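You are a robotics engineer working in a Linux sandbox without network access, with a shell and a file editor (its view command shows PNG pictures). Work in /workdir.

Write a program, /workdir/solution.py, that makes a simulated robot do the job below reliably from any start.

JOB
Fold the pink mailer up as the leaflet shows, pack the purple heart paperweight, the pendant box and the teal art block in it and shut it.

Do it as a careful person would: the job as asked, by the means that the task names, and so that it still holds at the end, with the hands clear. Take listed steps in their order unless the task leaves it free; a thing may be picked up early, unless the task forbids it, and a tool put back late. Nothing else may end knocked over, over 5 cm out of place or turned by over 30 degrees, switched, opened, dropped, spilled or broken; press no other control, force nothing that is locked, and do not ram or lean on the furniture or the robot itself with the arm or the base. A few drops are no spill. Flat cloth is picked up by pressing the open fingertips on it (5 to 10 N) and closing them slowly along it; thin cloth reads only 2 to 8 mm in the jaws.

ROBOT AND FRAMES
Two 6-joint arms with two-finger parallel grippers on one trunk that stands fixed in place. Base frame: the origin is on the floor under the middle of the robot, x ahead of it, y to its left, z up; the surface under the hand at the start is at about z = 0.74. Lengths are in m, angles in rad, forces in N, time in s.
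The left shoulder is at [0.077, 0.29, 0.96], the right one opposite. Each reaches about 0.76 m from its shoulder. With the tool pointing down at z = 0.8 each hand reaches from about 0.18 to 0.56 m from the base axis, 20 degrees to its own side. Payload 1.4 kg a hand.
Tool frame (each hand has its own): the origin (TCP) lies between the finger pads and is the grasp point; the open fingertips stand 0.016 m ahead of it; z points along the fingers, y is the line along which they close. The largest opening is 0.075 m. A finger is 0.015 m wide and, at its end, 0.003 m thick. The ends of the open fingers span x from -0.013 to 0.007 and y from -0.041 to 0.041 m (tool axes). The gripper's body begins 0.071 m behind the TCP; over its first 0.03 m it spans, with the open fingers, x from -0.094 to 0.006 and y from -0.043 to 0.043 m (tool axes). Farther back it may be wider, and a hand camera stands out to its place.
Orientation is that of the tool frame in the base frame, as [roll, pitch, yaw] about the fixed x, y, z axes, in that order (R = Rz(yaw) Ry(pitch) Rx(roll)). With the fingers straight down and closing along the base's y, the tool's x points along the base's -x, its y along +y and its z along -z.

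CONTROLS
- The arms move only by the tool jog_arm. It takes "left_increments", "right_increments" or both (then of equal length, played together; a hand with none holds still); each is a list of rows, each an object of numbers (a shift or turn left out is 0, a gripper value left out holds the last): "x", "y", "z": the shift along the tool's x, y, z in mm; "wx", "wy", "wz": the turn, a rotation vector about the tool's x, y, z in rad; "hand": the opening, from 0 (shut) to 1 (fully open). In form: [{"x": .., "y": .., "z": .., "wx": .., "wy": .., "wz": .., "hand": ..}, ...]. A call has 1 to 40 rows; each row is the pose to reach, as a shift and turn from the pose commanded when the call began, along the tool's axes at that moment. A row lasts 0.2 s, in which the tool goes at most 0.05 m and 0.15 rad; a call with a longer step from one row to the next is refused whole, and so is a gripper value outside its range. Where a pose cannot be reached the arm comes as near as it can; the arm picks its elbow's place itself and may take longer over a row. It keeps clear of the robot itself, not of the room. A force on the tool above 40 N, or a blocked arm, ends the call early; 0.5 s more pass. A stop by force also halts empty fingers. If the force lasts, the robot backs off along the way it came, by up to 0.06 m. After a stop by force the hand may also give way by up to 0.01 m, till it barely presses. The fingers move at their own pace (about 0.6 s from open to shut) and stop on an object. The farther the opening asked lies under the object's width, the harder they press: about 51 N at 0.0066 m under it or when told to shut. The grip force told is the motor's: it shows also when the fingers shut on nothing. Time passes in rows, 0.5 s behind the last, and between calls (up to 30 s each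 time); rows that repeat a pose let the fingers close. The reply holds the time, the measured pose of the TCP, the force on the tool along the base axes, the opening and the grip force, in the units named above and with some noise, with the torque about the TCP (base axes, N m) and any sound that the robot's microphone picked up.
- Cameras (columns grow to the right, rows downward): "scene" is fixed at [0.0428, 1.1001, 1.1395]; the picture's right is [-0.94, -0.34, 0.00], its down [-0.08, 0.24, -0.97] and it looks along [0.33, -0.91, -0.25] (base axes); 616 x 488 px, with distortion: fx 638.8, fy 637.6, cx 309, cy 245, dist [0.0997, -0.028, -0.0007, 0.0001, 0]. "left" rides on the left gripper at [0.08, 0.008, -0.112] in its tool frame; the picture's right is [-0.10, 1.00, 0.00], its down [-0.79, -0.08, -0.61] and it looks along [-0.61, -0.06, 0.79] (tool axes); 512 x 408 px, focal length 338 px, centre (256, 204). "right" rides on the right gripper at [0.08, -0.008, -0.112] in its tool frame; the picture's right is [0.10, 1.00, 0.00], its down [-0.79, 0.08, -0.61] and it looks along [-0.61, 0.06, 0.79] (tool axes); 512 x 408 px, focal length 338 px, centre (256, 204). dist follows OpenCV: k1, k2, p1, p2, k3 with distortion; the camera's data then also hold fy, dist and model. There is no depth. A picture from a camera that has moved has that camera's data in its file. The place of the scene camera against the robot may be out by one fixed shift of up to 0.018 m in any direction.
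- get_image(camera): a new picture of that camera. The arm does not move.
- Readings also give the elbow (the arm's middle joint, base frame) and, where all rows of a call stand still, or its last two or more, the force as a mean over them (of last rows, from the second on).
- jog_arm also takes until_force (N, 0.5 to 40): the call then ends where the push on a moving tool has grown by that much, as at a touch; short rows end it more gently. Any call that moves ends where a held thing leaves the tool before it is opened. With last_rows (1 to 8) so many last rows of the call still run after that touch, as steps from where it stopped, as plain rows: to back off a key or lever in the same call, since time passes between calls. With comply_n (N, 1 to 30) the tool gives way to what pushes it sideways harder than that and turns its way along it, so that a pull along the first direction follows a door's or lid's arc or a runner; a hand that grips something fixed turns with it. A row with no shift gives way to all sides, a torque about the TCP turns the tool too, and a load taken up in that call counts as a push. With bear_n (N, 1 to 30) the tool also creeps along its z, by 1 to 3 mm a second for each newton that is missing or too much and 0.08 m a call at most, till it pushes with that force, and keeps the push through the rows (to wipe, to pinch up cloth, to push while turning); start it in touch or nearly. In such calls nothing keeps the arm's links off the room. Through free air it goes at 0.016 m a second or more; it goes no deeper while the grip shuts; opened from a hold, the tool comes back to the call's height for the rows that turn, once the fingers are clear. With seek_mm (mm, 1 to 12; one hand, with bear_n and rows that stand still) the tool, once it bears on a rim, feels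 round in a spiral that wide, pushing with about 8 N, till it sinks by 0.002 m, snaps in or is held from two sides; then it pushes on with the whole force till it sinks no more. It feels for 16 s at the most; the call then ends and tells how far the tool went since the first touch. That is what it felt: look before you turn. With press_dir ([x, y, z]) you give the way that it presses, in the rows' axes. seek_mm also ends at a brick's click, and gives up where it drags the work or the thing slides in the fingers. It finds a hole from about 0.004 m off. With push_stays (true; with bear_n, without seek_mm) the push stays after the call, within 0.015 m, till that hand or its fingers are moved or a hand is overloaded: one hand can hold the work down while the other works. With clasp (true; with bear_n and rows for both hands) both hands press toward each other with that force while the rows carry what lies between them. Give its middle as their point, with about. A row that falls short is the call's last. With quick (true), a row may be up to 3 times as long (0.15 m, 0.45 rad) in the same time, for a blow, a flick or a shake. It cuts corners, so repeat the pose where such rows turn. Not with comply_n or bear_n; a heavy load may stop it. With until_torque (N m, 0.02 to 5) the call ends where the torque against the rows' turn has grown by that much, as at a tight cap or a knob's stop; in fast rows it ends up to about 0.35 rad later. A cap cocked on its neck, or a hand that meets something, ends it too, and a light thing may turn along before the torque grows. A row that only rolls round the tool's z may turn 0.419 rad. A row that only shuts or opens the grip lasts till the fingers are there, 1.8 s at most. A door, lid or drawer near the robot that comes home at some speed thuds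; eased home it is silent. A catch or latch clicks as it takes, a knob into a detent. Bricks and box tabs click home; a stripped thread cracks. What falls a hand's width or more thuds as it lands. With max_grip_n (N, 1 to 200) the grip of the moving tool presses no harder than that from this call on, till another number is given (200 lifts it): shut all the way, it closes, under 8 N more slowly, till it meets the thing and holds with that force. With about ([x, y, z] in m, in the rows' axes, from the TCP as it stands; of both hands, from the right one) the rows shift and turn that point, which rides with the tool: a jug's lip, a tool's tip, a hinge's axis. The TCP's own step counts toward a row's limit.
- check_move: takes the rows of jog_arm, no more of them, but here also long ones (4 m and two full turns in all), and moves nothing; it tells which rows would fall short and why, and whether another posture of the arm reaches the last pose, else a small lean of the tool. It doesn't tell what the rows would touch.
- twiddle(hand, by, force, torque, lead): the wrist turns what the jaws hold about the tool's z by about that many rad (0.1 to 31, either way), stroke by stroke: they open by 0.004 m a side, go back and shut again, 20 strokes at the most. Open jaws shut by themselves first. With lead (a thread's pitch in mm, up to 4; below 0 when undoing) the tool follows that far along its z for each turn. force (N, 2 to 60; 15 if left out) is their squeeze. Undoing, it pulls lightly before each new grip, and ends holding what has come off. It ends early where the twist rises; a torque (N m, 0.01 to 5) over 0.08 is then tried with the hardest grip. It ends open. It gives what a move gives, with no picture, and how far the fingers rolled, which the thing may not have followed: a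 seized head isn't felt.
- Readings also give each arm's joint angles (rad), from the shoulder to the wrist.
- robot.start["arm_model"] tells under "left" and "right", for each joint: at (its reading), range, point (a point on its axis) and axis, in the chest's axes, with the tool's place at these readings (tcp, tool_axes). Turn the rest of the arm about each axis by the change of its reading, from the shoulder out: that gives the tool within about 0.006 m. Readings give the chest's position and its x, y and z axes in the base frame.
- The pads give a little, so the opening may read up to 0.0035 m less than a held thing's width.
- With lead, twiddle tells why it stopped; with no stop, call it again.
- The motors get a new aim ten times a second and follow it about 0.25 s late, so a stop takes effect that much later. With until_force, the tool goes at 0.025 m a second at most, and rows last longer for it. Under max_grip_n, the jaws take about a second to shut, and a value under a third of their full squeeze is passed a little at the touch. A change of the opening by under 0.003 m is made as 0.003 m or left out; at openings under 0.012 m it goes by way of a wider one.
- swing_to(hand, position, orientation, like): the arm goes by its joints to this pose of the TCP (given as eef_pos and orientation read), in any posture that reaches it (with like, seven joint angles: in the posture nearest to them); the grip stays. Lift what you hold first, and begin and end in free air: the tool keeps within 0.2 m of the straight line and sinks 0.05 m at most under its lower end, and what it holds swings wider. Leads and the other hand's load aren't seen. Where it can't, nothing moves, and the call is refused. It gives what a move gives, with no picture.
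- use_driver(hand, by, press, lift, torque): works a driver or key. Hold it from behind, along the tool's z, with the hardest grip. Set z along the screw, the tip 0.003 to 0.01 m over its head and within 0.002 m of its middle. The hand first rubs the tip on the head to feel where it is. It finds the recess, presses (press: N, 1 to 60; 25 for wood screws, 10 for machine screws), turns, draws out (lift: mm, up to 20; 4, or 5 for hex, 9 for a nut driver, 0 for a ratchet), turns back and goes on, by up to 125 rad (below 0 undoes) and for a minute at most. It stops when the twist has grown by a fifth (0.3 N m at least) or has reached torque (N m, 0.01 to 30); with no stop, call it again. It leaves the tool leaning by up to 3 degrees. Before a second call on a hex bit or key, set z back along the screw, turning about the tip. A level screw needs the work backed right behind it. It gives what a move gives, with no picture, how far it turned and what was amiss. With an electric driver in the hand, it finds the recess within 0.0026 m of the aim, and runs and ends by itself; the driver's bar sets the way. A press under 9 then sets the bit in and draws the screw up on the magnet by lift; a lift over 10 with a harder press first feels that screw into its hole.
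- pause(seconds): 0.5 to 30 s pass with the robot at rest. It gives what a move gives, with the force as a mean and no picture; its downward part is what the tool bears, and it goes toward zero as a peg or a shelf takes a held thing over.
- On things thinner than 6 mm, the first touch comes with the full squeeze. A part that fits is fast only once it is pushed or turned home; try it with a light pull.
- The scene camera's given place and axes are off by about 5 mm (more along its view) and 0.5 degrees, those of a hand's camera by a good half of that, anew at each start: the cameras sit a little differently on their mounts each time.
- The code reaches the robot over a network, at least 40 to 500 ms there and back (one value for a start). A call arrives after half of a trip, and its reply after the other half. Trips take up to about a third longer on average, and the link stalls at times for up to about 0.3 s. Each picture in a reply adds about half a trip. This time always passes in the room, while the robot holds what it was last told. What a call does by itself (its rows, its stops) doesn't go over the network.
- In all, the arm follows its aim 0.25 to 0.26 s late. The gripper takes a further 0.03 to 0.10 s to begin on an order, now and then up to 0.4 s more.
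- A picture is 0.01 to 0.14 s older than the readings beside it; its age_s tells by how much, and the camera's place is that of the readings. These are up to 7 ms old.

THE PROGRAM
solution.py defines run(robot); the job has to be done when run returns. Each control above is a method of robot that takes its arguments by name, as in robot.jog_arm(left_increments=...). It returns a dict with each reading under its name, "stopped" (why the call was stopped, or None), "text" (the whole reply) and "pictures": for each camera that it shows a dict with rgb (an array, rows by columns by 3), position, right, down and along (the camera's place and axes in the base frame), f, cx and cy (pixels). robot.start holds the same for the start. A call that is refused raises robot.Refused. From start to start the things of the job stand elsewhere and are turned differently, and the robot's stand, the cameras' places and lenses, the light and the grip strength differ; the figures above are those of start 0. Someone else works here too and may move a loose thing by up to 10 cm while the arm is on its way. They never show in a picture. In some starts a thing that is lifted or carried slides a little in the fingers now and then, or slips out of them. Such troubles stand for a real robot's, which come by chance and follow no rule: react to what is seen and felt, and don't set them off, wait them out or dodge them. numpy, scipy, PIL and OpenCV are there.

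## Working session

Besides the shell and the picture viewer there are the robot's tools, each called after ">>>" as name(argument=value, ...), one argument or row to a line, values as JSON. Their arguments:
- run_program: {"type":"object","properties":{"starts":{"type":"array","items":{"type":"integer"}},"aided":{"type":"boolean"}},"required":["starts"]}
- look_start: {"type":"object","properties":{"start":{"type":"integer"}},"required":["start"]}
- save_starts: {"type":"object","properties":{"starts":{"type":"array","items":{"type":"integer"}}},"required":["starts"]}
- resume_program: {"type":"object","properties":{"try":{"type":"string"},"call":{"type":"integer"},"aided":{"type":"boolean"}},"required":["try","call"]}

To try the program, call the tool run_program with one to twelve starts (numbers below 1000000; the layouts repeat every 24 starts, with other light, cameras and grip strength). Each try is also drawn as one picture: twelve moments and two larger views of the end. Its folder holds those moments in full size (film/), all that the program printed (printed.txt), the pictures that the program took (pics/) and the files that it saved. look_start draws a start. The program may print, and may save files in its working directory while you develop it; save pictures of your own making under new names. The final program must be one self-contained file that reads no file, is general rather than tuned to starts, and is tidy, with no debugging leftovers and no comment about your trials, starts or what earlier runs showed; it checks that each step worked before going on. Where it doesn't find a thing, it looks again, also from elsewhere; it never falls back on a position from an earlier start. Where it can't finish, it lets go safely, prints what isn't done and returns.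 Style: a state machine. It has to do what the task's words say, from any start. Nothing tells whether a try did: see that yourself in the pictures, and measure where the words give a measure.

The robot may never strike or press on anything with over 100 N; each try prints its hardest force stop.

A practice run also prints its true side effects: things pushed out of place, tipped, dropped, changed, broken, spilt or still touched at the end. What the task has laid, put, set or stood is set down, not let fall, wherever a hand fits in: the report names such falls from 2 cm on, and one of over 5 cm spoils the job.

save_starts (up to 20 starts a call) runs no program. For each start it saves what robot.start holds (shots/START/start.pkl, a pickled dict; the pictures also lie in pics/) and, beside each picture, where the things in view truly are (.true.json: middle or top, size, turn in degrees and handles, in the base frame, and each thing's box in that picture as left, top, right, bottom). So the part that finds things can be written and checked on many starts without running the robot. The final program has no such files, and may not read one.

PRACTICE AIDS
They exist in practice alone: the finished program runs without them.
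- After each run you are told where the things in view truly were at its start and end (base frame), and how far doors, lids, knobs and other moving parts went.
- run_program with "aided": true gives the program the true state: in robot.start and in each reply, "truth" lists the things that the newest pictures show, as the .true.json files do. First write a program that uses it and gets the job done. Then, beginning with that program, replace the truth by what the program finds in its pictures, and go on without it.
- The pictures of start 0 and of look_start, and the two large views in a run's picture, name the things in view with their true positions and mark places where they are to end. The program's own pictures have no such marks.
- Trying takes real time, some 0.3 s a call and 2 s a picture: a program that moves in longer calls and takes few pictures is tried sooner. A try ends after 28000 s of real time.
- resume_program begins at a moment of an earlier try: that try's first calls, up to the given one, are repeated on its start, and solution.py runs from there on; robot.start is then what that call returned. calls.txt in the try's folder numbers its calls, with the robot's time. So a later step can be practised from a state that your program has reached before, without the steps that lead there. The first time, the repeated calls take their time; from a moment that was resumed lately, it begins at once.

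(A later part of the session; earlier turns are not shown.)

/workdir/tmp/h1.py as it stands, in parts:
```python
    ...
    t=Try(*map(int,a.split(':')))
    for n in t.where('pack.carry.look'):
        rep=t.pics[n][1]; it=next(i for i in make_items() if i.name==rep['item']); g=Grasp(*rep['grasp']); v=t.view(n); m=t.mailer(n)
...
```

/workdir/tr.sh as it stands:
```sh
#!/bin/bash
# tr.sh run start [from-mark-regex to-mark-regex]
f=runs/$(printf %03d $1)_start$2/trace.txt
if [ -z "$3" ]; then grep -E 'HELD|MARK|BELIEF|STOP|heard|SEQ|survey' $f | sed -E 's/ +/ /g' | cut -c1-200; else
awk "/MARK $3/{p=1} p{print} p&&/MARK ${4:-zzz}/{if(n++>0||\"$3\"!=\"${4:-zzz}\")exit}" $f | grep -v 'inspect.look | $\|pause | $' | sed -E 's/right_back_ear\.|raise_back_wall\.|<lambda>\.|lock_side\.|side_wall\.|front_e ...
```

>>> run_program(
  starts=[19,20,21,22,23,100,101,102],
  aided=true,
)

```text
start 19: the program ran to its end; ended at 1057 s after 502 calls; force stops 0; side effects: none; picture: runs/084_start19/film.png
truly, at the start (base frame, m): pink mailer middle [0.364, -0.106, 0.741], turned -57.0 degrees; purple heart paperweight middle [0.512, 0.234, 0.748], turned 60.0 degrees; pink mailer inside top [0.368, -0.104, 0.743], turned -57.0 degrees; pendant box middle [0.374, 0.136, 0.748], turned 159.0 degrees; teal art block middle [0.38, -0.367, 0.748], turned 121.0 degrees; gold paste cup middle [0.36, 0.44, 0.768], turned -40.0 degrees; small riser cup middle [0.36, 0.525, 0.76], turned -90.0 degrees; silver paste cup middle [0.443, 0.525, 0.768], turned 10.0 degrees; small riser cup middle [0.443, 0.44, 0.76], turned -20.0 degrees; pink mailer right front ear middle [0.357, -0.239, 0.741], turned to -0.0 degrees (shut 90.0, open 0.0); pink mailer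 front wall middle [0.297, -0.15, 0.741], turned to 0.0 degrees (shut 90.0, open 0.0); pink mailer right outer wall middle [0.429, -0.204, 0.741], turned to -0.0 degrees (shut 90.0, open 0.0); pink mailer right wall top middle [0.447, -0.231, 0.741], turned to -0.0 degrees (shut 90.0, open 0.0); pink mailer right inner wall middle [0.464, -0.258, 0.741], turned to -0.0 degrees (shut 90.0, open 0.0); pink mailer right back ear middle [0.489, -0.152, 0.741], turned to 0.0 degrees (shut 90.0, open 0.0); red paste cup middle [0.526, 0.44, 0.768], turned -90.0 degrees
truly, at the end (base frame, m): pink mailer right wall top middle [0.425, -0.085, 0.799], turned to 94.8 degrees (shut 90.0, open 0.0); pink mailer left wall top middle [0.434, 0.085, 0.799], turned to 94.0 degrees (shut 90.0, open 0.0); pink mailer right outer wall middle [0.425, -0.088, 0.771], turned to 89.5 degrees (shut 90.0, open 0.0); pink mailer left outer wall middle [0.434, 0.089, 0.771], turned to 89.5 degrees (shut 90.0, open 0.0); pink mailer left lid wing middle [0.434, 0.074, 0.776], turned to 97.8 degrees (shut 90.0, open 0.0); pink mailer right lid wing middle [0.426, -0.073, 0.776], turned to 98.8 degrees (shut 90.0, open 0.0); pink mailer left inner wall middle [0.434, 0.082, 0.771], turned to 85.2 degrees (shut 90.0, open 0.0); pink mailer right inner wall middle [0.425, -0.081, 0.771], turned to 84.4 degrees (shut 90.0, open 0.0); pink mailer lid middle [0.43, 0.0, 0.797], turned to 91.5 degrees (shut 90.0, open 0.0); pink mailer front wall middle [0.377, 0.003, 0.77], turned to 89.3 degrees (shut 90.0, open 0.0); pink mailer tuck flap middle [0.38, 0.003, 0.769], turned to 88.0 degrees (shut 90.0, open 0.0); pink mailer back wall middle [0.48, -0.002, 0.771], turned to 91.2 degrees (shut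 90.0, open 0.0); gold paste cup middle [0.36, 0.44, 0.768], turned -40.0 degrees; small riser cup middle [0.443, 0.44, 0.76], turned -20.0 degrees; red paste cup middle [0.526, 0.44, 0.768], turned -90.0 degrees; silver paste cup middle [0.443, 0.525, 0.768], turned 10.0 degrees
truly, parts that move: pink mailer right front ear turns from 90 (shut) to 0 (open) degrees: -0 at the start, -12.9 to 157.8 on the way, 89.4 at the end; pink mailer front wall turns from 90 (shut) to 0 (open) degrees: 0 at the start, 0 to 141 on the way, 89.3 at the end; pink mailer right outer wall turns from 90 (shut) to 0 (open) degrees: -0 at the start, -0 to 90.3 on the way, 89.5 at the end; pink mailer right wall top turns from 90 (shut) to 0 (open) degrees: -0 at the start, -0 to 95.2 on the way, 94.8 at the end; pink mailer right inner wall turns from 90 (shut) to 0 (open) degrees: -0 at the start, -0 to 110.6 on the way, 84.4 at the end; pink mailer right back ear turns from 90 (shut) to 0 (open) degrees: 0 at the start, 0 to 150.8 on the way, 89.5 at the end; pink mailer back wall turns from 90 (shut) to 0 (open) degrees: -0 at the start, -0 to 91.3 on the way, 91.2 at the end; pink mailer left front ear turns from 90 (shut) to 0 (open) degrees: -0 at the start, -12.9 to 157.4 on the way, 89.4 at the end
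STOP 280 lock_side.side_wall.roll stopped in row 19 (right hand): the held thing left the tool; the commanded pose is now th
The mailer is folded, packed and shut.

start 20: the program ran to its end; ended at 1120 s after 517 calls; force stops 0; side effects: none; picture: runs/084_start20/film.png
truly, at the start (base frame, m): pink mailer middle [0.442, -0.065, 0.741], turned -71.0 degrees; purple heart paperweight middle [0.706, 0.207, 0.748], turned -86.0 degrees; pink mailer inside top [0.446, -0.064, 0.743], turned -71.0 degrees; pendant box middle [0.502, 0.212, 0.748], turned -105.0 degrees; teal art block middle [0.478, -0.402, 0.748], turned -74.0 degrees; small riser cup middle [0.41, 0.525, 0.76], turned -90.0 degrees; gold paste cup middle [0.41, 0.44, 0.768], turned -40.0 degrees; silver paste cup middle [0.493, 0.525, 0.768], turned 10.0 degrees; small riser cup middle [0.493, 0.44, 0.76], turned -20.0 degrees; pink mailer front wall middle [0.366, -0.091, 0.741], turned to 0.0 degrees (shut 90.0, open 0.0); small riser cup middle [0.576, 0.525, 0.76], turned 50.0 degrees; red paste cup middle [0.576, 0.44, 0.768], turned -90.0 degrees; pink mailer left front ear middle [0.332, 0.01, 0.741], turned to -0.0 degrees (shut 90.0, open 0.0); pink mailer right front ear middle [0.402, -0.193, 0.741], turned to -0.0 degrees (shut 90.0, open 0.0); pink mailer left outer wall middle [0.404, 0.046, 0.741], turned to -0.0 degrees (shut 90.0, open 0.0); pink mailer left wall top middle [0.393, 0.076, 0.741], turned to -0.0 degrees (shut 90.0, open 0.0)
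truly, at the end (base frame, m): pink mailer left wall top middle [0.42, 0.089, 0.799], turned to 93.4 degrees (shut 90.0, open 0.0); pink mailer right wall top middle [0.429, -0.081, 0.799], turned to 94.8 degrees (shut 90.0, open 0.0); pink mailer left outer wall middle [0.42, 0.092, 0.771], turned to 89.5 degrees (shut 90.0, open 0.0); pink mailer left lid wing middle [0.422, 0.077, 0.776], turned to 99.1 degrees (shut 90.0, open 0.0); pink mailer left inner wall middle [0.421, 0.085, 0.771], turned to 85.9 degrees (shut 90.0, open 0.0); pink mailer right outer wall middle [0.43, -0.085, 0.771], turned to 89.5 degrees (shut 90.0, open 0.0); pink mailer right lid wing middle [0.43, -0.07, 0.776], turned to 97.8 degrees (shut 90.0, open 0.0); pink mailer right inner wall middle [0.429, -0.078, 0.771], turned to 84.5 degrees (shut 90.0, open 0.0); pink mailer lid middle [0.425, 0.004, 0.797], turned to 91.5 degrees (shut 90.0, open 0.0); pink mailer front wall middle [0.373, 0.001, 0.77], turned to 89.3 degrees (shut 90.0, open 0.0); pink mailer tuck flap middle [0.376, 0.001, 0.769], turned to 88.1 degrees (shut 90.0, open 0.0); pink mailer back wall middle [0.476, 0.006, 0.771], turned to 91.2 degrees (shut 90.0, open 0.0); gold paste cup middle [0.41, 0.44, 0.768], turned -40.0 degrees; small riser cup middle [0.493, 0.44, 0.76], turned -20.0 degrees; red paste cup middle [0.576, 0.44, 0.768], turned -90.0 degrees; small riser cup middle [0.41, 0.525, 0.76], turned -90.0 degrees
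truly, parts that move: pink mailer front wall turns from 90 (shut) to 0 (open) degrees: 0 at the start, 0 to 138.3 on the way, 89.3 at the end; pink mailer left front ear turns from 90 (shut) to 0 (open) degrees: -0 at the start, -7.3 to 156.9 on the way, 89.4 at the end; pink mailer right front ear turns from 90 (shut) to 0 (open) degrees: -0 at the start, -7.3 to 158.1 on the way, 89.4 at the end; pink mailer left outer wall turns from 90 (shut) to 0 (open) degrees: -0 at the start, -0 to 90.5 on the way, 89.5 at the end; pink mailer left wall top turns from 90 (shut) to 0 (open) degrees: -0 at the start, -0.1 to 94.8 on the way, 93.4 at the end; pink mailer right outer wall turns from 90 (shut) to 0 (open) degrees: -0 at the start, -0 to 90.2 on the way, 89.5 at the end; pink mailer left inner wall turns from 90 (shut) to 0 (open) degrees: -0 at the start, -0.1 to 110.7 on the way, 85.9 at the end; pink mailer right inner wall turns from 90 (shut) to 0 (open) degrees: -0 at the start, -0 to 110.4 on the way, 84.5 at the end
Trying to move the purple heart paperweight out of the way: the left hand cannot reach [0.701 0.221 0.767]
The mailer is folded, packed and shut.

start 21: the program ran to its end; ended at 963 s after 520 calls; force stops 0; side effects: none; picture: runs/084_start21/film.png
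truly, at the start (base frame, m): pink mailer middle [0.424, -0.103, 0.741], turned -85.0 degrees; purple heart paperweight middle [0.331, 0.224, 0.748], turned -52.0 degrees; pink mailer inside top [0.428, -0.103, 0.743], turned -85.0 degrees; pendant box middle [0.499, 0.125, 0.748], turned 123.0 degrees; teal art block middle [0.415, -0.444, 0.748], turned -122.0 degrees; pink mailer left front ear middle [0.335, -0.004, 0.741], turned to -0.0 degrees (shut 90.0, open 0.0); pink mailer right front ear middle [0.355, -0.218, 0.741], turned to -0.0 degrees (shut 90.0, open 0.0); pink mailer right wall top middle [0.438, -0.253, 0.741], turned to -0.0 degrees (shut 90.0, open 0.0); pink mailer right inner wall middle [0.441, -0.284, 0.741], turned to -0.0 degrees (shut 90.0, open 0.0); pink mailer right outer wall middle [0.435, -0.22, 0.741], turned to -0.0 degrees (shut 90.0, open 0.0); pink mailer left wall top middle [0.41, 0.046, 0.741], turned to -0.0 degrees (shut 90.0, open 0.0); pink mailer left inner wall middle [0.407, 0.077, 0.741], turned to -0.0 degrees (shut 90.0, open 0.0); pink mailer left outer wall middle [0.413, 0.014, 0.741], turned to -0.0 degrees (shut 90.0, open 0.0); pink mailer front wall middle [0.344, -0.111, 0.741], turned to 0.0 degrees (shut 90.0, open 0.0); pink mailer right back ear middle [0.513, -0.203, 0.741], turned to 0.0 degrees (shut 90.0, open 0.0); pink mailer left back ear middle [0.493, 0.011, 0.741], turned to 0.0 degrees (shut 90.0, open 0.0)
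truly, at the end (base frame, m): pink mailer right wall top middle [0.417, -0.089, 0.799], turned to 94.9 degrees (shut 90.0, open 0.0); pink mailer left wall top middle [0.422, 0.081, 0.799], turned to 93.7 degrees (shut 90.0, open 0.0); pink mailer right outer wall middle [0.417, -0.092, 0.771], turned to 89.5 degrees (shut 90.0, open 0.0); pink mailer right lid wing middle [0.419, -0.078, 0.776], turned to 98.3 degrees (shut 90.0, open 0.0); pink mailer right inner wall middle [0.418, -0.085, 0.771], turned to 84.4 degrees (shut 90.0, open 0.0); pink mailer left outer wall middle [0.422, 0.085, 0.771], turned to 89.5 degrees (shut 90.0, open 0.0); pink mailer left lid wing middle [0.423, 0.07, 0.776], turned to 97.2 degrees (shut 90.0, open 0.0); pink mailer left inner wall middle [0.422, 0.078, 0.771], turned to 85.6 degrees (shut 90.0, open 0.0); pink mailer lid middle [0.42, -0.004, 0.797], turned to 91.5 degrees (shut 90.0, open 0.0); pink mailer front wall middle [0.368, -0.002, 0.77], turned to 89.2 degrees (shut 90.0, open 0.0); pink mailer tuck flap middle [0.371, -0.003, 0.769], turned to 88.1 degrees (shut 90.0, open 0.0); pink mailer back wall middle [0.471, -0.005, 0.771], turned to 91.2 degrees (shut 90.0, open 0.0); gold paste cup middle [0.36, 0.44, 0.768], turned -40.0 degrees; red paste cup middle [0.526, 0.44, 0.768], turned -90.0 degrees; small riser cup middle [0.36, 0.525, 0.76], turned -90.0 degrees; silver paste cup middle [0.443, 0.525, 0.768], turned 10.0 degrees
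truly, parts that move: pink mailer left front ear turns from 90 (shut) to 0 (open) degrees: -0 at the start, -10.9 to 156.8 on the way, 89.4 at the end; pink mailer right front ear turns from 90 (shut) to 0 (open) degrees: -0 at the start, -10.9 to 157.4 on the way, 89.4 at the end; pink mailer right wall top turns from 90 (shut) to 0 (open) degrees: -0 at the start, -0 to 95.2 on the way, 94.9 at the end; pink mailer right inner wall turns from 90 (shut) to 0 (open) degrees: -0 at the start, -0 to 109.7 on the way, 84.4 at the end; pink mailer right outer wall turns from 90 (shut) to 0 (open) degrees: -0 at the start, -0.1 to 90.4 on the way, 89.5 at the end; pink mailer left wall top turns from 90 (shut) to 0 (open) degrees: -0 at the start, -0 to 95 on the way, 93.7 at the end; pink mailer left inner wall turns from 90 (shut) to 0 (open) degrees: -0 at the start, -0 to 111.2 on the way, 85.6 at the end; pink mailer left outer wall turns from 90 (shut) to 0 (open) degrees: -0 at the start, -0 to 90.4 on the way, 89.5 at the end
The mailer is folded, packed and shut.

start 22: the program ran to its end; ended at 955 s after 500 calls; force stops 0; side effects: none; picture: runs/084_start22/film.png
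truly, at the start (base frame, m): pink mailer middle [0.411, 0.013, 0.741], turned -71.0 degrees; purple heart paperweight middle [0.484, 0.335, 0.748], turned -84.0 degrees; pink mailer inside top [0.415, 0.015, 0.743], turned -71.0 degrees; pendant box middle [0.469, 0.238, 0.748], turned -150.0 degrees; teal art block middle [0.458, -0.329, 0.748], turned -156.0 degrees; pink mailer right front ear middle [0.372, -0.114, 0.741], turned to -0.0 degrees (shut 90.0, open 0.0); pink mailer front wall middle [0.335, -0.013, 0.741], turned to 0.0 degrees (shut 90.0, open 0.0); pink mailer right outer wall middle [0.45, -0.098, 0.741], turned to -0.0 degrees (shut 90.0, open 0.0); pink mailer right wall top middle [0.46, -0.128, 0.741], turned to -0.0 degrees (shut 90.0, open 0.0); pink mailer right inner wall middle [0.47, -0.158, 0.741], turned to -0.0 degrees (shut 90.0, open 0.0); gold paste cup middle [0.41, 0.49, 0.768], turned -40.0 degrees; pink mailer left front ear middle [0.301, 0.089, 0.741], turned to -0.0 degrees (shut 90.0, open 0.0); small riser cup middle [0.41, 0.575, 0.76], turned -90.0 degrees; pink mailer right back ear middle [0.521, -0.062, 0.741], turned to 0.0 degrees (shut 90.0, open 0.0); pink mailer back wall middle [0.487, 0.04, 0.741], turned to -0.0 degrees (shut 90.0, open 0.0); pink mailer left outer wall middle [0.372, 0.124, 0.741], turned to -0.0 degrees (shut 90.0, open 0.0)
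truly, at the end (base frame, m): pink mailer left wall top middle [0.425, 0.101, 0.799], turned to 94.3 degrees (shut 90.0, open 0.0); pink mailer right wall top middle [0.424, -0.069, 0.799], turned to 94.8 degrees (shut 90.0, open 0.0); pink mailer left lid wing middle [0.426, 0.09, 0.776], turned to 98.1 degrees (shut 90.0, open 0.0); pink mailer left outer wall middle [0.425, 0.105, 0.771], turned to 89.5 degrees (shut 90.0, open 0.0); pink mailer left inner wall middle [0.425, 0.097, 0.771], turned to 85.0 degrees (shut 90.0, open 0.0); pink mailer right outer wall middle [0.424, -0.072, 0.771], turned to 89.5 degrees (shut 90.0, open 0.0); pink mailer right lid wing middle [0.425, -0.058, 0.776], turned to 96.9 degrees (shut 90.0, open 0.0); pink mailer right inner wall middle [0.424, -0.065, 0.771], turned to 84.5 degrees (shut 90.0, open 0.0); pink mailer lid middle [0.425, 0.016, 0.797], turned to 91.5 degrees (shut 90.0, open 0.0); pink mailer front wall middle [0.373, 0.016, 0.77], turned to 89.2 degrees (shut 90.0, open 0.0); pink mailer tuck flap middle [0.376, 0.016, 0.769], turned to 88.1 degrees (shut 90.0, open 0.0); pink mailer back wall middle [0.476, 0.016, 0.771], turned to 91.2 degrees (shut 90.0, open 0.0); gold paste cup middle [0.41, 0.49, 0.768], turned -40.0 degrees; small riser cup middle [0.493, 0.49, 0.76], turned -20.0 degrees; red paste cup middle [0.576, 0.49, 0.768], turned -90.0 degrees
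truly, parts that move: pink mailer right front ear turns from 90 (shut) to 0 (open) degrees: -0 at the start, -7.7 to 158 on the way, 89.4 at the end; pink mailer front wall turns from 90 (shut) to 0 (open) degrees: 0 at the start, 0 to 138.5 on the way, 89.2 at the end; pink mailer right outer wall turns from 90 (shut) to 0 (open) degrees: -0 at the start, -0.1 to 90.5 on the way, 89.5 at the end; pink mailer right wall top turns from 90 (shut) to 0 (open) degrees: -0 at the start, -0 to 95.3 on the way, 94.8 at the end; pink mailer right inner wall turns from 90 (shut) to 0 (open) degrees: -0 at the start, -0 to 110.4 on the way, 84.5 at the end; pink mailer left front ear turns from 90 (shut) to 0 (open) degrees: -0 at the start, -7.7 to 158.5 on the way, 89.4 at the end; pink mailer right back ear turns from 90 (shut) to 0 (open) degrees: 0 at the start, 0 to 147.8 on the way, 89.4 at the end; pink mailer back wall turns from 90 (shut) to 0 (open) degrees: -0 at the start, -0 to 91.3 on the way, 91.2 at the end
STOP 283 lock_side.side_wall.roll stopped in row 19 (right hand): the held thing left the tool; the commanded pose is now th
The mailer is folded, packed and shut.

start 23: the program ran to its end; ended at 1601 s after 759 calls; force stops 0; side effects: none; picture: runs/084_start23/film.png
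truly, at the start (base frame, m): pink mailer middle [0.396, -0.119, 0.741], turned -106.0 degrees; purple heart paperweight middle [0.417, 0.199, 0.748], turned -88.0 degrees; pink mailer inside top [0.399, -0.121, 0.743], turned -106.0 degrees; pendant box middle [0.552, 0.044, 0.748], turned -87.0 degrees; teal art block middle [0.433, -0.371, 0.748], turned -26.0 degrees; pink mailer right outer wall middle [0.363, -0.232, 0.741], turned to -0.0 degrees (shut 90.0, open 0.0); pink mailer right front ear middle [0.29, -0.2, 0.741], turned to -0.0 degrees (shut 90.0, open 0.0); pink mailer right wall top middle [0.354, -0.263, 0.741], turned to -0.0 degrees (shut 90.0, open 0.0); pink mailer front wall middle [0.319, -0.097, 0.741], turned to 0.0 degrees (shut 90.0, open 0.0); pink mailer right inner wall middle [0.345, -0.293, 0.741], turned to -0.0 degrees (shut 90.0, open 0.0); pink mailer right back ear middle [0.441, -0.245, 0.741], turned to 0.0 degrees (shut 90.0, open 0.0); pink mailer back wall middle [0.473, -0.142, 0.741], turned to -0.0 degrees (shut 90.0, open 0.0); pink mailer left front ear middle [0.35, 0.006, 0.741], turned to -0.0 degrees (shut 90.0, open 0.0); pink mailer right lid wing middle [0.522, -0.258, 0.741], turned to 0.0 degrees (shut 90.0, open 0.0); pink mailer left outer wall middle [0.428, -0.007, 0.741], turned to -0.0 degrees (shut 90.0, open 0.0); pink mailer left wall top middle [0.438, 0.024, 0.741], turned to -0.0 degrees (shut 90.0, open 0.0)
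truly, at the end (base frame, m): pink mailer middle [0.423, -0.007, 0.741], turned -94.0 degrees; purple heart paperweight middle [0.707, 0.189, 0.748], turned -54.0 degrees; pink mailer inside top [0.427, -0.007, 0.743], turned -94.0 degrees; pendant box middle [0.617, 0.193, 0.748], turned -76.0 degrees; teal art block middle [0.433, -0.371, 0.748], turned -26.0 degrees; small riser cup middle [0.41, 0.475, 0.76], turned -90.0 degrees; pink mailer right lid wing middle [0.47, -0.108, 0.85], turned to 0.1 degrees (shut 90.0, open 0.0); pink mailer right wall top middle [0.418, -0.092, 0.799], turned to 92.9 degrees (shut 90.0, open 0.0); pink mailer left wall top middle [0.429, 0.078, 0.8], turned to 82.1 degrees (shut 90.0, open 0.0); pink mailer left lid wing middle [0.483, 0.088, 0.85], turned to 0.2 degrees (shut 90.0, open 0.0); red paste cup middle [0.576, 0.39, 0.768], turned -90.0 degrees; pink mailer right outer wall middle [0.418, -0.095, 0.771], turned to 89.5 degrees (shut 90.0, open 0.0); pink mailer left outer wall middle [0.429, 0.082, 0.771], turned to 89.6 degrees (shut 90.0, open 0.0); pink mailer right inner wall middle [0.418, -0.088, 0.771], turned to 86.3 degrees (shut 90.0, open 0.0); pink mailer left inner wall middle [0.429, 0.075, 0.772], turned to 97.1 degrees (shut 90.0, open 0.0); pink mailer left back ear middle [0.458, 0.076, 0.769], turned to 89.4 degrees (shut 90.0, open 0.0)
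truly, parts that move: pink mailer right outer wall turns from 90 (shut) to 0 (open) degrees: -0 at the start, -0 to 90.4 on the way, 89.5 at the end; pink mailer right front ear turns from 90 (shut) to 0 (open) degrees: -0 at the start, -5.7 to 159.3 on the way, 89.4 at the end; pink mailer right wall top turns from 90 (shut) to 0 (open) degrees: -0 at the start, -0 to 94.9 on the way, 92.9 at the end; pink mailer front wall turns from 90 (shut) to 0 (open) degrees: 0 at the start, 0 to 137.5 on the way, 89.3 at the end; pink mailer right inner wall turns from 90 (shut) to 0 (open) degrees: -0 at the start, -0 to 111.4 on the way, 86.3 at the end; pink mailer right back ear turns from 90 (shut) to 0 (open) degrees: 0 at the start, -0.1 to 148 on the way, 89.4 at the end; pink mailer back wall turns from 90 (shut) to 0 (open) degrees: -0 at the start, -0 to 89.3 on the way, 89.3 at the end; pink mailer left front ear turns from 90 (shut) to 0 (open) degrees: -0 at the start, -5.7 to 158.1 on the way, 89.4 at the end
Trying to move the pendant box out of the way: the pendant box is not between the fingers
Stopped: could not pack the purple heart paperweight. Not done: pack the purple heart paperweight; pack the pendant box; pack the teal art block; fold the right wing in; fold the left wing in; fold the tuck flap; tuck the lid in; press the lid home

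start 100: the program ran to its end; ended at 929 s after 499 calls; force stops 0; side effects: none; picture: runs/084_start100/film.png
truly, at the start (base frame, m): pink mailer middle [0.383, -0.062, 0.741], turned -97.0 degrees; purple heart paperweight middle [0.485, 0.204, 0.748], turned 97.0 degrees; pink mailer inside top [0.387, -0.062, 0.743], turned -97.0 degrees; pendant box middle [0.628, 0.203, 0.748], turned -27.0 degrees; teal art block middle [0.348, -0.322, 0.748], turned -87.0 degrees; gold paste cup middle [0.31, 0.49, 0.768], turned -40.0 degrees; small riser cup middle [0.31, 0.575, 0.76], turned -90.0 degrees; small riser cup middle [0.393, 0.49, 0.76], turned -20.0 degrees; pink mailer right front ear middle [0.291, -0.158, 0.741], turned to -0.0 degrees (shut 90.0, open 0.0); silver paste cup middle [0.393, 0.575, 0.768], turned 10.0 degrees; pink mailer front wall middle [0.303, -0.051, 0.741], turned to 0.0 degrees (shut 90.0, open 0.0); pink mailer right outer wall middle [0.368, -0.178, 0.741], turned to -0.0 degrees (shut 90.0, open 0.0); pink mailer right wall top middle [0.364, -0.21, 0.741], turned to -0.0 degrees (shut 90.0, open 0.0); pink mailer right inner wall middle [0.36, -0.241, 0.741], turned to -0.0 degrees (shut 90.0, open 0.0); red paste cup middle [0.476, 0.49, 0.768], turned -90.0 degrees; pink mailer right back ear middle [0.448, -0.178, 0.741], turned to 0.0 degrees (shut 90.0, open 0.0)
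truly, at the end (base frame, m): pink mailer left wall top middle [0.417, 0.088, 0.799], turned to 93.9 degrees (shut 90.0, open 0.0); pink mailer right wall top middle [0.411, -0.083, 0.799], turned to 94.8 degrees (shut 90.0, open 0.0); pink mailer left outer wall middle [0.417, 0.091, 0.771], turned to 89.5 degrees (shut 90.0, open 0.0); pink mailer left lid wing middle [0.418, 0.077, 0.776], turned to 96.3 degrees (shut 90.0, open 0.0); pink mailer left inner wall middle [0.417, 0.084, 0.771], turned to 85.3 degrees (shut 90.0, open 0.0); pink mailer right outer wall middle [0.411, -0.086, 0.771], turned to 89.5 degrees (shut 90.0, open 0.0); pink mailer right lid wing middle [0.412, -0.072, 0.776], turned to 96.6 degrees (shut 90.0, open 0.0); pink mailer right inner wall middle [0.411, -0.079, 0.771], turned to 84.4 degrees (shut 90.0, open 0.0); pink mailer lid middle [0.414, 0.002, 0.797], turned to 91.5 degrees (shut 90.0, open 0.0); pink mailer front wall middle [0.362, 0.004, 0.77], turned to 89.3 degrees (shut 90.0, open 0.0); pink mailer tuck flap middle [0.365, 0.004, 0.769], turned to 88.0 degrees (shut 90.0, open 0.0); pink mailer back wall middle [0.465, 0.001, 0.771], turned to 91.2 degrees (shut 90.0, open 0.0); gold paste cup middle [0.31, 0.49, 0.768], turned -40.0 degrees; mailer leaflet middle [0.625, -0.426, 0.873], turned -103.0 degrees; alcohol dropper middle [0.559, 0.49, 0.789], turned -90.0 degrees
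truly, parts that move: pink mailer right front ear turns from 90 (shut) to 0 (open) degrees: -0 at the start, -5.5 to 159.9 on the way, 89.4 at the end; pink mailer front wall turns from 90 (shut) to 0 (open) degrees: 0 at the start, 0 to 137.4 on the way, 89.3 at the end; pink mailer right outer wall turns from 90 (shut) to 0 (open) degrees: -0 at the start, -0 to 90.4 on the way, 89.5 at the end; pink mailer right wall top turns from 90 (shut) to 0 (open) degrees: -0 at the start, -0 to 95.1 on the way, 94.8 at the end; pink mailer right inner wall turns from 90 (shut) to 0 (open) degrees: -0 at the start, -0 to 111.8 on the way, 84.4 at the end; pink mailer right back ear turns from 90 (shut) to 0 (open) degrees: 0 at the start, -0.1 to 147.1 on the way, 89.4 at the end; pink mailer left inner wall turns from 90 (shut) to 0 (open) degrees: -0 at the start, -0 to 110.9 on the way, 85.3 at the end; pink mailer left front ear turns from 90 (shut) to 0 (open) degrees: -0 at the start, -5.5 to 159.3 on the way, 89.4 at the end
The mailer is folded, packed and shut.

start 101: the program ran to its end; ended at 1038 s after 559 calls; force stops 0; side effects: none; picture: runs/084_start101/film.png
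truly, at the start (base frame, m): pink mailer middle [0.28, 0.03, 0.741], turned -96.0 degrees; purple heart paperweight middle [0.25, 0.289, 0.748], turned 17.0 degrees; pink mailer inside top [0.284, 0.029, 0.743], turned -96.0 degrees; pendant box middle [0.528, 0.16, 0.748], turned -102.0 degrees; teal art block middle [0.398, -0.298, 0.748], turned -91.0 degrees; pink mailer left inner wall middle [0.3, 0.21, 0.741], turned to -0.0 degrees (shut 90.0, open 0.0); pink mailer left wall top middle [0.297, 0.179, 0.741], turned to -0.0 degrees (shut 90.0, open 0.0); pink mailer right wall top middle [0.264, -0.119, 0.741], turned to -0.0 degrees (shut 90.0, open 0.0); pink mailer right outer wall middle [0.268, -0.087, 0.741], turned to -0.0 degrees (shut 90.0, open 0.0); pink mailer left outer wall middle [0.293, 0.146, 0.741], turned to -0.0 degrees (shut 90.0, open 0.0); pink mailer right inner wall middle [0.261, -0.151, 0.741], turned to -0.0 degrees (shut 90.0, open 0.0); pink mailer left back ear middle [0.371, 0.128, 0.741], turned to 0.0 degrees (shut 90.0, open 0.0); pink mailer right front ear middle [0.19, -0.069, 0.741], turned to -0.0 degrees (shut 90.0, open 0.0); pink mailer right back ear middle [0.347, -0.086, 0.741], turned to 0.0 degrees (shut 90.0, open 0.0); pink mailer left front ear middle [0.213, 0.145, 0.741], turned to -0.0 degrees (shut 90.0, open 0.0); pink mailer left lid wing middle [0.45, 0.11, 0.741], turned to 0.0 degrees (shut 90.0, open 0.0)
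truly, at the end (base frame, m): pink mailer left wall top middle [0.402, 0.095, 0.799], turned to 94.5 degrees (shut 90.0, open 0.0); pink mailer right wall top middle [0.402, -0.075, 0.799], turned to 94.8 degrees (shut 90.0, open 0.0); pink mailer left lid wing middle [0.403, 0.085, 0.776], turned to 96.2 degrees (shut 90.0, open 0.0); pink mailer left outer wall middle [0.402, 0.099, 0.771], turned to 89.5 degrees (shut 90.0, open 0.0); pink mailer left inner wall middle [0.402, 0.092, 0.771], turned to 84.8 degrees (shut 90.0, open 0.0); pink mailer right outer wall middle [0.402, -0.078, 0.771], turned to 89.5 degrees (shut 90.0, open 0.0); pink mailer right lid wing middle [0.403, -0.064, 0.776], turned to 96.8 degrees (shut 90.0, open 0.0); pink mailer right inner wall middle [0.402, -0.071, 0.771], turned to 84.4 degrees (shut 90.0, open 0.0); pink mailer lid middle [0.402, 0.01, 0.797], turned to 91.4 degrees (shut 90.0, open 0.0); pink mailer front wall middle [0.35, 0.01, 0.77], turned to 89.2 degrees (shut 90.0, open 0.0); pink mailer tuck flap middle [0.353, 0.01, 0.769], turned to 88.1 degrees (shut 90.0, open 0.0); pink mailer back wall middle [0.453, 0.01, 0.771], turned to 91.2 degrees (shut 90.0, open 0.0); mailer leaflet middle [0.6, -0.401, 0.873], turned -101.0 degrees; gold paste cup middle [0.31, 0.49, 0.768], turned -40.0 degrees; small riser cup middle [0.393, 0.49, 0.76], turned -20.0 degrees; alcohol dropper middle [0.559, 0.49, 0.789], turned -90.0 degrees
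truly, parts that move: pink mailer left inner wall turns from 90 (shut) to 0 (open) degrees: -0 at the start, -0 to 110.3 on the way, 84.8 at the end; pink mailer left wall top turns from 90 (shut) to 0 (open) degrees: -0 at the start, -0.1 to 95.2 on the way, 94.5 at the end; pink mailer right wall top turns from 90 (shut) to 0 (open) degrees: -0 at the start, -0 to 95.3 on the way, 94.8 at the end; pink mailer right outer wall turns from 90 (shut) to 0 (open) degrees: -0 at the start, -0 to 90.3 on the way, 89.5 at the end; pink mailer left outer wall turns from 90 (shut) to 0 (open) degrees: -0 at the start, -0 to 90.2 on the way, 89.5 at the end; pink mailer right inner wall turns from 90 (shut) to 0 (open) degrees: -0 at the start, -0 to 110.7 on the way, 84.4 at the end; pink mailer left back ear turns from 90 (shut) to 0 (open) degrees: 0 at the start, 0 to 162.8 on the way, 89.5 at the end; pink mailer right front ear turns from 90 (shut) to 0 (open) degrees: -0 at the start, -8.9 to 157.8 on the way, 89.4 at the end
Trying to move the purple heart paperweight out of the way: the left hand cannot reach [0.507 0.29  0.898]
STOP 420 pack.carry stopped in row 18 (right hand): the held thing left the tool; the commanded pose is now th
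Trying to pack the teal art block: stopped in row 18 (right hand): the held thing left the tool; the commanded pose is now the measured one
The mailer is folded, packed and shut.

start 102: the program ran to its end; ended at 1024 s after 473 calls; force stops 0; side effects: none; picture: runs/084_start102/film.png
truly, at the start (base frame, m): pink mailer middle [0.459, -0.013, 0.741], turned -82.0 degrees; purple heart paperweight middle [0.541, 0.265, 0.748], turned -6.0 degrees; pink mailer inside top [0.463, -0.012, 0.743], turned -82.0 degrees; pendant box middle [0.59, 0.194, 0.748], turned -89.0 degrees; teal art block middle [0.386, -0.339, 0.748], turned 132.0 degrees; pink mailer right front ear middle [0.397, -0.131, 0.741], turned to -0.0 degrees (shut 90.0, open 0.0); pink mailer left front ear middle [0.365, 0.082, 0.741], turned to -0.0 degrees (shut 90.0, open 0.0); pink mailer left wall top middle [0.437, 0.135, 0.741], turned to -0.0 degrees (shut 90.0, open 0.0); pink mailer right wall top middle [0.481, -0.161, 0.741], turned to -0.0 degrees (shut 90.0, open 0.0); pink mailer left outer wall middle [0.442, 0.103, 0.741], turned to -0.0 degrees (shut 90.0, open 0.0); pink mailer right outer wall middle [0.476, -0.129, 0.741], turned to -0.0 degrees (shut 90.0, open 0.0); pink mailer left inner wall middle [0.432, 0.166, 0.741], turned to -0.0 degrees (shut 90.0, open 0.0); pink mailer right inner wall middle [0.486, -0.192, 0.741], turned to -0.0 degrees (shut 90.0, open 0.0); pink mailer front wall middle [0.38, -0.025, 0.741], turned to 0.0 degrees (shut 90.0, open 0.0); pink mailer left back ear middle [0.521, 0.105, 0.741], turned to 0.0 degrees (shut 90.0, open 0.0); pink mailer right back ear middle [0.553, -0.108, 0.741], turned to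 0.0 degrees (shut 90.0, open 0.0)
truly, at the end (base frame, m): pink mailer left wall top middle [0.436, 0.101, 0.799], turned to 93.4 degrees (shut 90.0, open 0.0); pink mailer right wall top middle [0.429, -0.07, 0.799], turned to 94.8 degrees (shut 90.0, open 0.0); pink mailer left lid wing middle [0.437, 0.09, 0.776], turned to 97.4 degrees (shut 90.0, open 0.0); pink mailer left outer wall middle [0.436, 0.104, 0.771], turned to 89.5 degrees (shut 90.0, open 0.0); pink mailer left inner wall middle [0.436, 0.097, 0.771], turned to 85.9 degrees (shut 90.0, open 0.0); pink mailer right outer wall middle [0.429, -0.073, 0.771], turned to 89.5 degrees (shut 90.0, open 0.0); pink mailer right lid wing middle [0.431, -0.059, 0.776], turned to 97.5 degrees (shut 90.0, open 0.0); pink mailer right inner wall middle [0.43, -0.066, 0.771], turned to 84.5 degrees (shut 90.0, open 0.0); pink mailer lid middle [0.433, 0.015, 0.797], turned to 91.4 degrees (shut 90.0, open 0.0); pink mailer front wall middle [0.381, 0.017, 0.77], turned to 89.2 degrees (shut 90.0, open 0.0); pink mailer tuck flap middle [0.384, 0.017, 0.769], turned to 88.1 degrees (shut 90.0, open 0.0); pink mailer back wall middle [0.484, 0.013, 0.771], turned to 91.2 degrees (shut 90.0, open 0.0); red paste cup middle [0.576, 0.49, 0.768], turned -90.0 degrees
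truly, parts that move: pink mailer right front ear turns from 90 (shut) to 0 (open) degrees: -0 at the start, -10 to 157.3 on the way, 89.4 at the end; pink mailer left front ear turns from 90 (shut) to 0 (open) degrees: -0 at the start, -10 to 158.6 on the way, 89.4 at the end; pink mailer left wall top turns from 90 (shut) to 0 (open) degrees: -0 at the start, -0 to 95.1 on the way, 93.4 at the end; pink mailer right wall top turns from 90 (shut) to 0 (open) degrees: -0 at the start, -0 to 95.4 on the way, 94.8 at the end; pink mailer left outer wall turns from 90 (shut) to 0 (open) degrees: -0 at the start, -0.1 to 90.1 on the way, 89.5 at the end; pink mailer right outer wall turns from 90 (shut) to 0 (open) degrees: -0 at the start, -0.1 to 90.4 on the way, 89.5 at the end; pink mailer left inner wall turns from 90 (shut) to 0 (open) degrees: -0 at the start, -0 to 111.6 on the way, 85.9 at the end; pink mailer right inner wall turns from 90 (shut) to 0 (open) degrees: -0 at the start, -0 to 110.2 on the way, 84.5 at the end
The mailer is folded, packed and shut.
```

```bash
cd /workdir && grep -E "^SEQ" runs/084_start23/trace.txt | cut -c1-600; grep -E "BELIEF|MARK" runs/084_start23/trace.txt | cut -c1-200 | sed 's/\] .*tip=/] tip=/' | paste - - | sed 's/  */ /g' | awk 'NR<8||(NR>13&&NR<21)'; W=190 ./tr.sh 84 23 pack_heart1 pack_heart3 | grep -v -E "park.swing|withdraw|inspect.rest" | cut -c1-190 | sed 's/stopped in row/row/; s/pack.carry.//' | head -40
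```

```text
SEQ find_mailer find_things_to_pack move_heart move_pendant find_things_to_pack move_pendant slide_mailer slide_mailer front left_back_ear back right_back_ear right_front_ear left_front_ear roll_right_side move_heart roll_left_side pack_heart pack_heart pack_heart pack_heart pack_heart pack_heart pack_heart pack_heart pack_heart pack_heart pack_heart pack_heart pack_heart pack_heart
MARK find_mailer1 0	 # BELIEF [ 401. -115. -106.] tip=0 [[429, 205, -44], None, None] cpu 5
MARK find_things_to_pack1 42	 # BELIEF [ 400. -114. -106.] tip=0 [[429, 203, -43], [556, 53, -178], [440, -363, 156]] cpu 2
MARK move_heart1 66	 # BELIEF [ 400. -114. -106.] tip=0 [[531, 199, -11], [556, 53, -178], [440, -363, 156]] cpu 2
MARK move_pendant1 91	 # BELIEF [ 400. -114. -106.] tip=0 [[531, 199, -12], None, [440, -363, 156]] cpu 2
MARK find_things_to_pack2 111	 # BELIEF [ 400. -113. -106.] tip=0 [[531, 199, -12], [647, 17, 178], [441, -363, -114]] cpu 2
MARK move_pendant2 135	 # BELIEF [ 400. -113. -106.] tip=0 [[531, 200, -13], [621, 200, -164], [441, -363, -114]] cpu 3
MARK slide_mailer1 160	 # BELIEF [414. -18. -91.] tip=0 [[531, 198, -11], [623, 199, 12], [441, -363, -114]] cpu 1
MARK left_front_ear1 299	 # BELIEF [422. -4. -93.] tip=0 [[532, 199, -12], [622, 200, -166], [441, -363, -114]] cpu 5
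MARK roll_right_side1 315	 # BELIEF [426. -1. -94.] tip=0 [[531, 200, -11], [622, 200, 14], [441, -363, -114]] cpu 8
MARK move_heart2 354	 # BELIEF [426. -1. -94.] tip=0 [[727, 200, -7], [622, 200, 14], [441, -363, -114]] cpu 22
MARK roll_left_side1 379	 # BELIEF [428. -1. -94.] tip=0 [[727, 200, -7], [622, 200, 16], [441, -363, -114]] cpu 4
MARK pack_heart1 403	 # BELIEF [427. -1. -93.] tip=0 [[728, 200, -11], [621, 200, -166], [441, -363, -114]] cpu 18
MARK pack_heart2 428	 # BELIEF [427. -1. -93.] tip=0 [[729, 199, -10], [621, 199, 14], [441, -363, -114]] cpu 17
MARK pack_heart3 453	 # BELIEF [427. -1. -93.] tip=0 [[726, 200, -9], [622, 200, 12], [441, -363, -114]] cpu 18
MARK pack_heart1 403
 406 846 set_aside.reach_for.swing.swing | 
 407 848 pack.set_aside.reach_for | |l [-223 229 56] d[0 0 3] g74.9/0 F1
 408 0 pack.set_aside.reach_for.look | 
 409 850 set_aside.carry._dpick.pick | |l [-222 278 7] d[1 1 3] g74.9/0 F4
 410 0 carry._dpick.pick.look | 
 411 853 set_aside.carry._dpick.pick | |l [-222 278 5] d[1 2 4] g74.9/0 F13
 412 855 set_aside.carry._dpick.pick | |l [-223 274 5] d[0 1 0] g74.9/0 F4
 413 856 carry._dpick.pick.grip purp=(709, 190, 748, -53.0, 0) | |l [-223 272 6] d[0 0 0] g46.9/50 F2
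 # HELD purp tilt 45 corr [-4.4 0.5 1.9]
 414 859 pack.set_aside.carry purp=(709, 191, 773, -55.0, 0) | |l [-222 272 30] d[-2 -1 2] g46.9/50 F2
 415 860 pack.set_aside.carry purp=(708, 191, 771, -55.0, 0) | |l [-222 271 28] d[-2 -1 2] g46.9/50 F1
 416 862 set_aside.carry._dsd.set_down purp=(708, 190, 751, -55.0, 0) | |l [-221 271 8] d[-1 -1 2] g46.9/50 F1
 417 864 set_aside.carry._dsd.set_down purp=(710, 190, 748, -55.0, 0) | |l [-221 274 5] d[-1 1 3] g46.9/50 F3
 418 865 _dsd.set_down.release.grip | |l [-221 273 5] d[-1 1 3] g55.1/0 F2
 419 867 carry._dsd.set_down.release | |l [-223 249 20] d[-1 -2 -4] g55.1/0 F3
 420 868 carry._dsd.set_down.release | |l [-228 193 76] d[-2 -2 -4] g55.1/0 F2
 # HELD placed {}
 421 870 pack.set_aside.carry.grip | |l [-228 192 77] d[-1 -2 -3] g74.9/0 F2
 422 0 pack.set_aside.carry.look | 
 423 872 pack.set_aside | |l [-227 194 137] d[-1 -1 -3] g74.9/0 F2
 # BELIEF [427. -1. -93.] front earL=95 topL=70 innerL=106 tip=0 [[728, 200, -11], [621, 200, -166], [441, -363, -114]] cpu 18
MARK pack_heart2 428
 431 900 set_aside.reach_for.swing.swing | 
 432 902 pack.set_aside.reach_for | |l [-226 232 57] d[-1 0 4] g74.9/0 F1
 433 0 pack.set_aside.reach_for.look | 
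 434 904 set_aside.carry._dpick.pick | |l [-220 280 6] d[0 2 2] g74.9/0 F4
 435 0 carry._dpick.pick.look | 
 436 907 set_aside.carry._dpick.pick | |l [-222 281 5] d[-2 3 4] g74.9/0 F13
 437 908 set_aside.carry._dpick.pick | |l [-223 275 5] d[-1 2 -1] g74.9/0 F3
 438 910 carry._dpick.pick.grip | |l [-222 274 6] d[-1 0 0] g46.9/50 F1
 # HELD purp tilt 45 corr [-5.1 0.9 2.2]
 439 912 pack.set_aside.carry purp=(710, 189, 772, -54.0, 1) | |l [-219 273 28] d[ 0 -1 0] g46.9/50 F3
 440 914 pack.set_aside.carry | |l [-219 273 27] d[ 0 -1 1] g46.9/50 F2
 441 916 set_aside.carry._dsd.set_down purp=(709, 188, 751, -54.0, 1) | |l [-218 272 7] d[ 0 -2 1] g46.9/50 F2
 442 917 set_aside.carry._dsd.set_down purp=(710, 188, 748, -54.0, 1) | |l [-219 273 5] d[ 0 -1 3] g46.9/50 F1
 443 918 _dsd.set_down.release.grip | |l [-219 276 5] d[0 2 3] g54.8/0 F4
 444 920 carry._dsd.set_down.release | |l [-221 250 19] d[ 0 -2 -4] g54.8/0 F3
 445 922 carry._dsd.set_down.release | |l [-225 196 75] d[ 1 -1 -5] g54.8/0 F2
 # HELD placed {}
```

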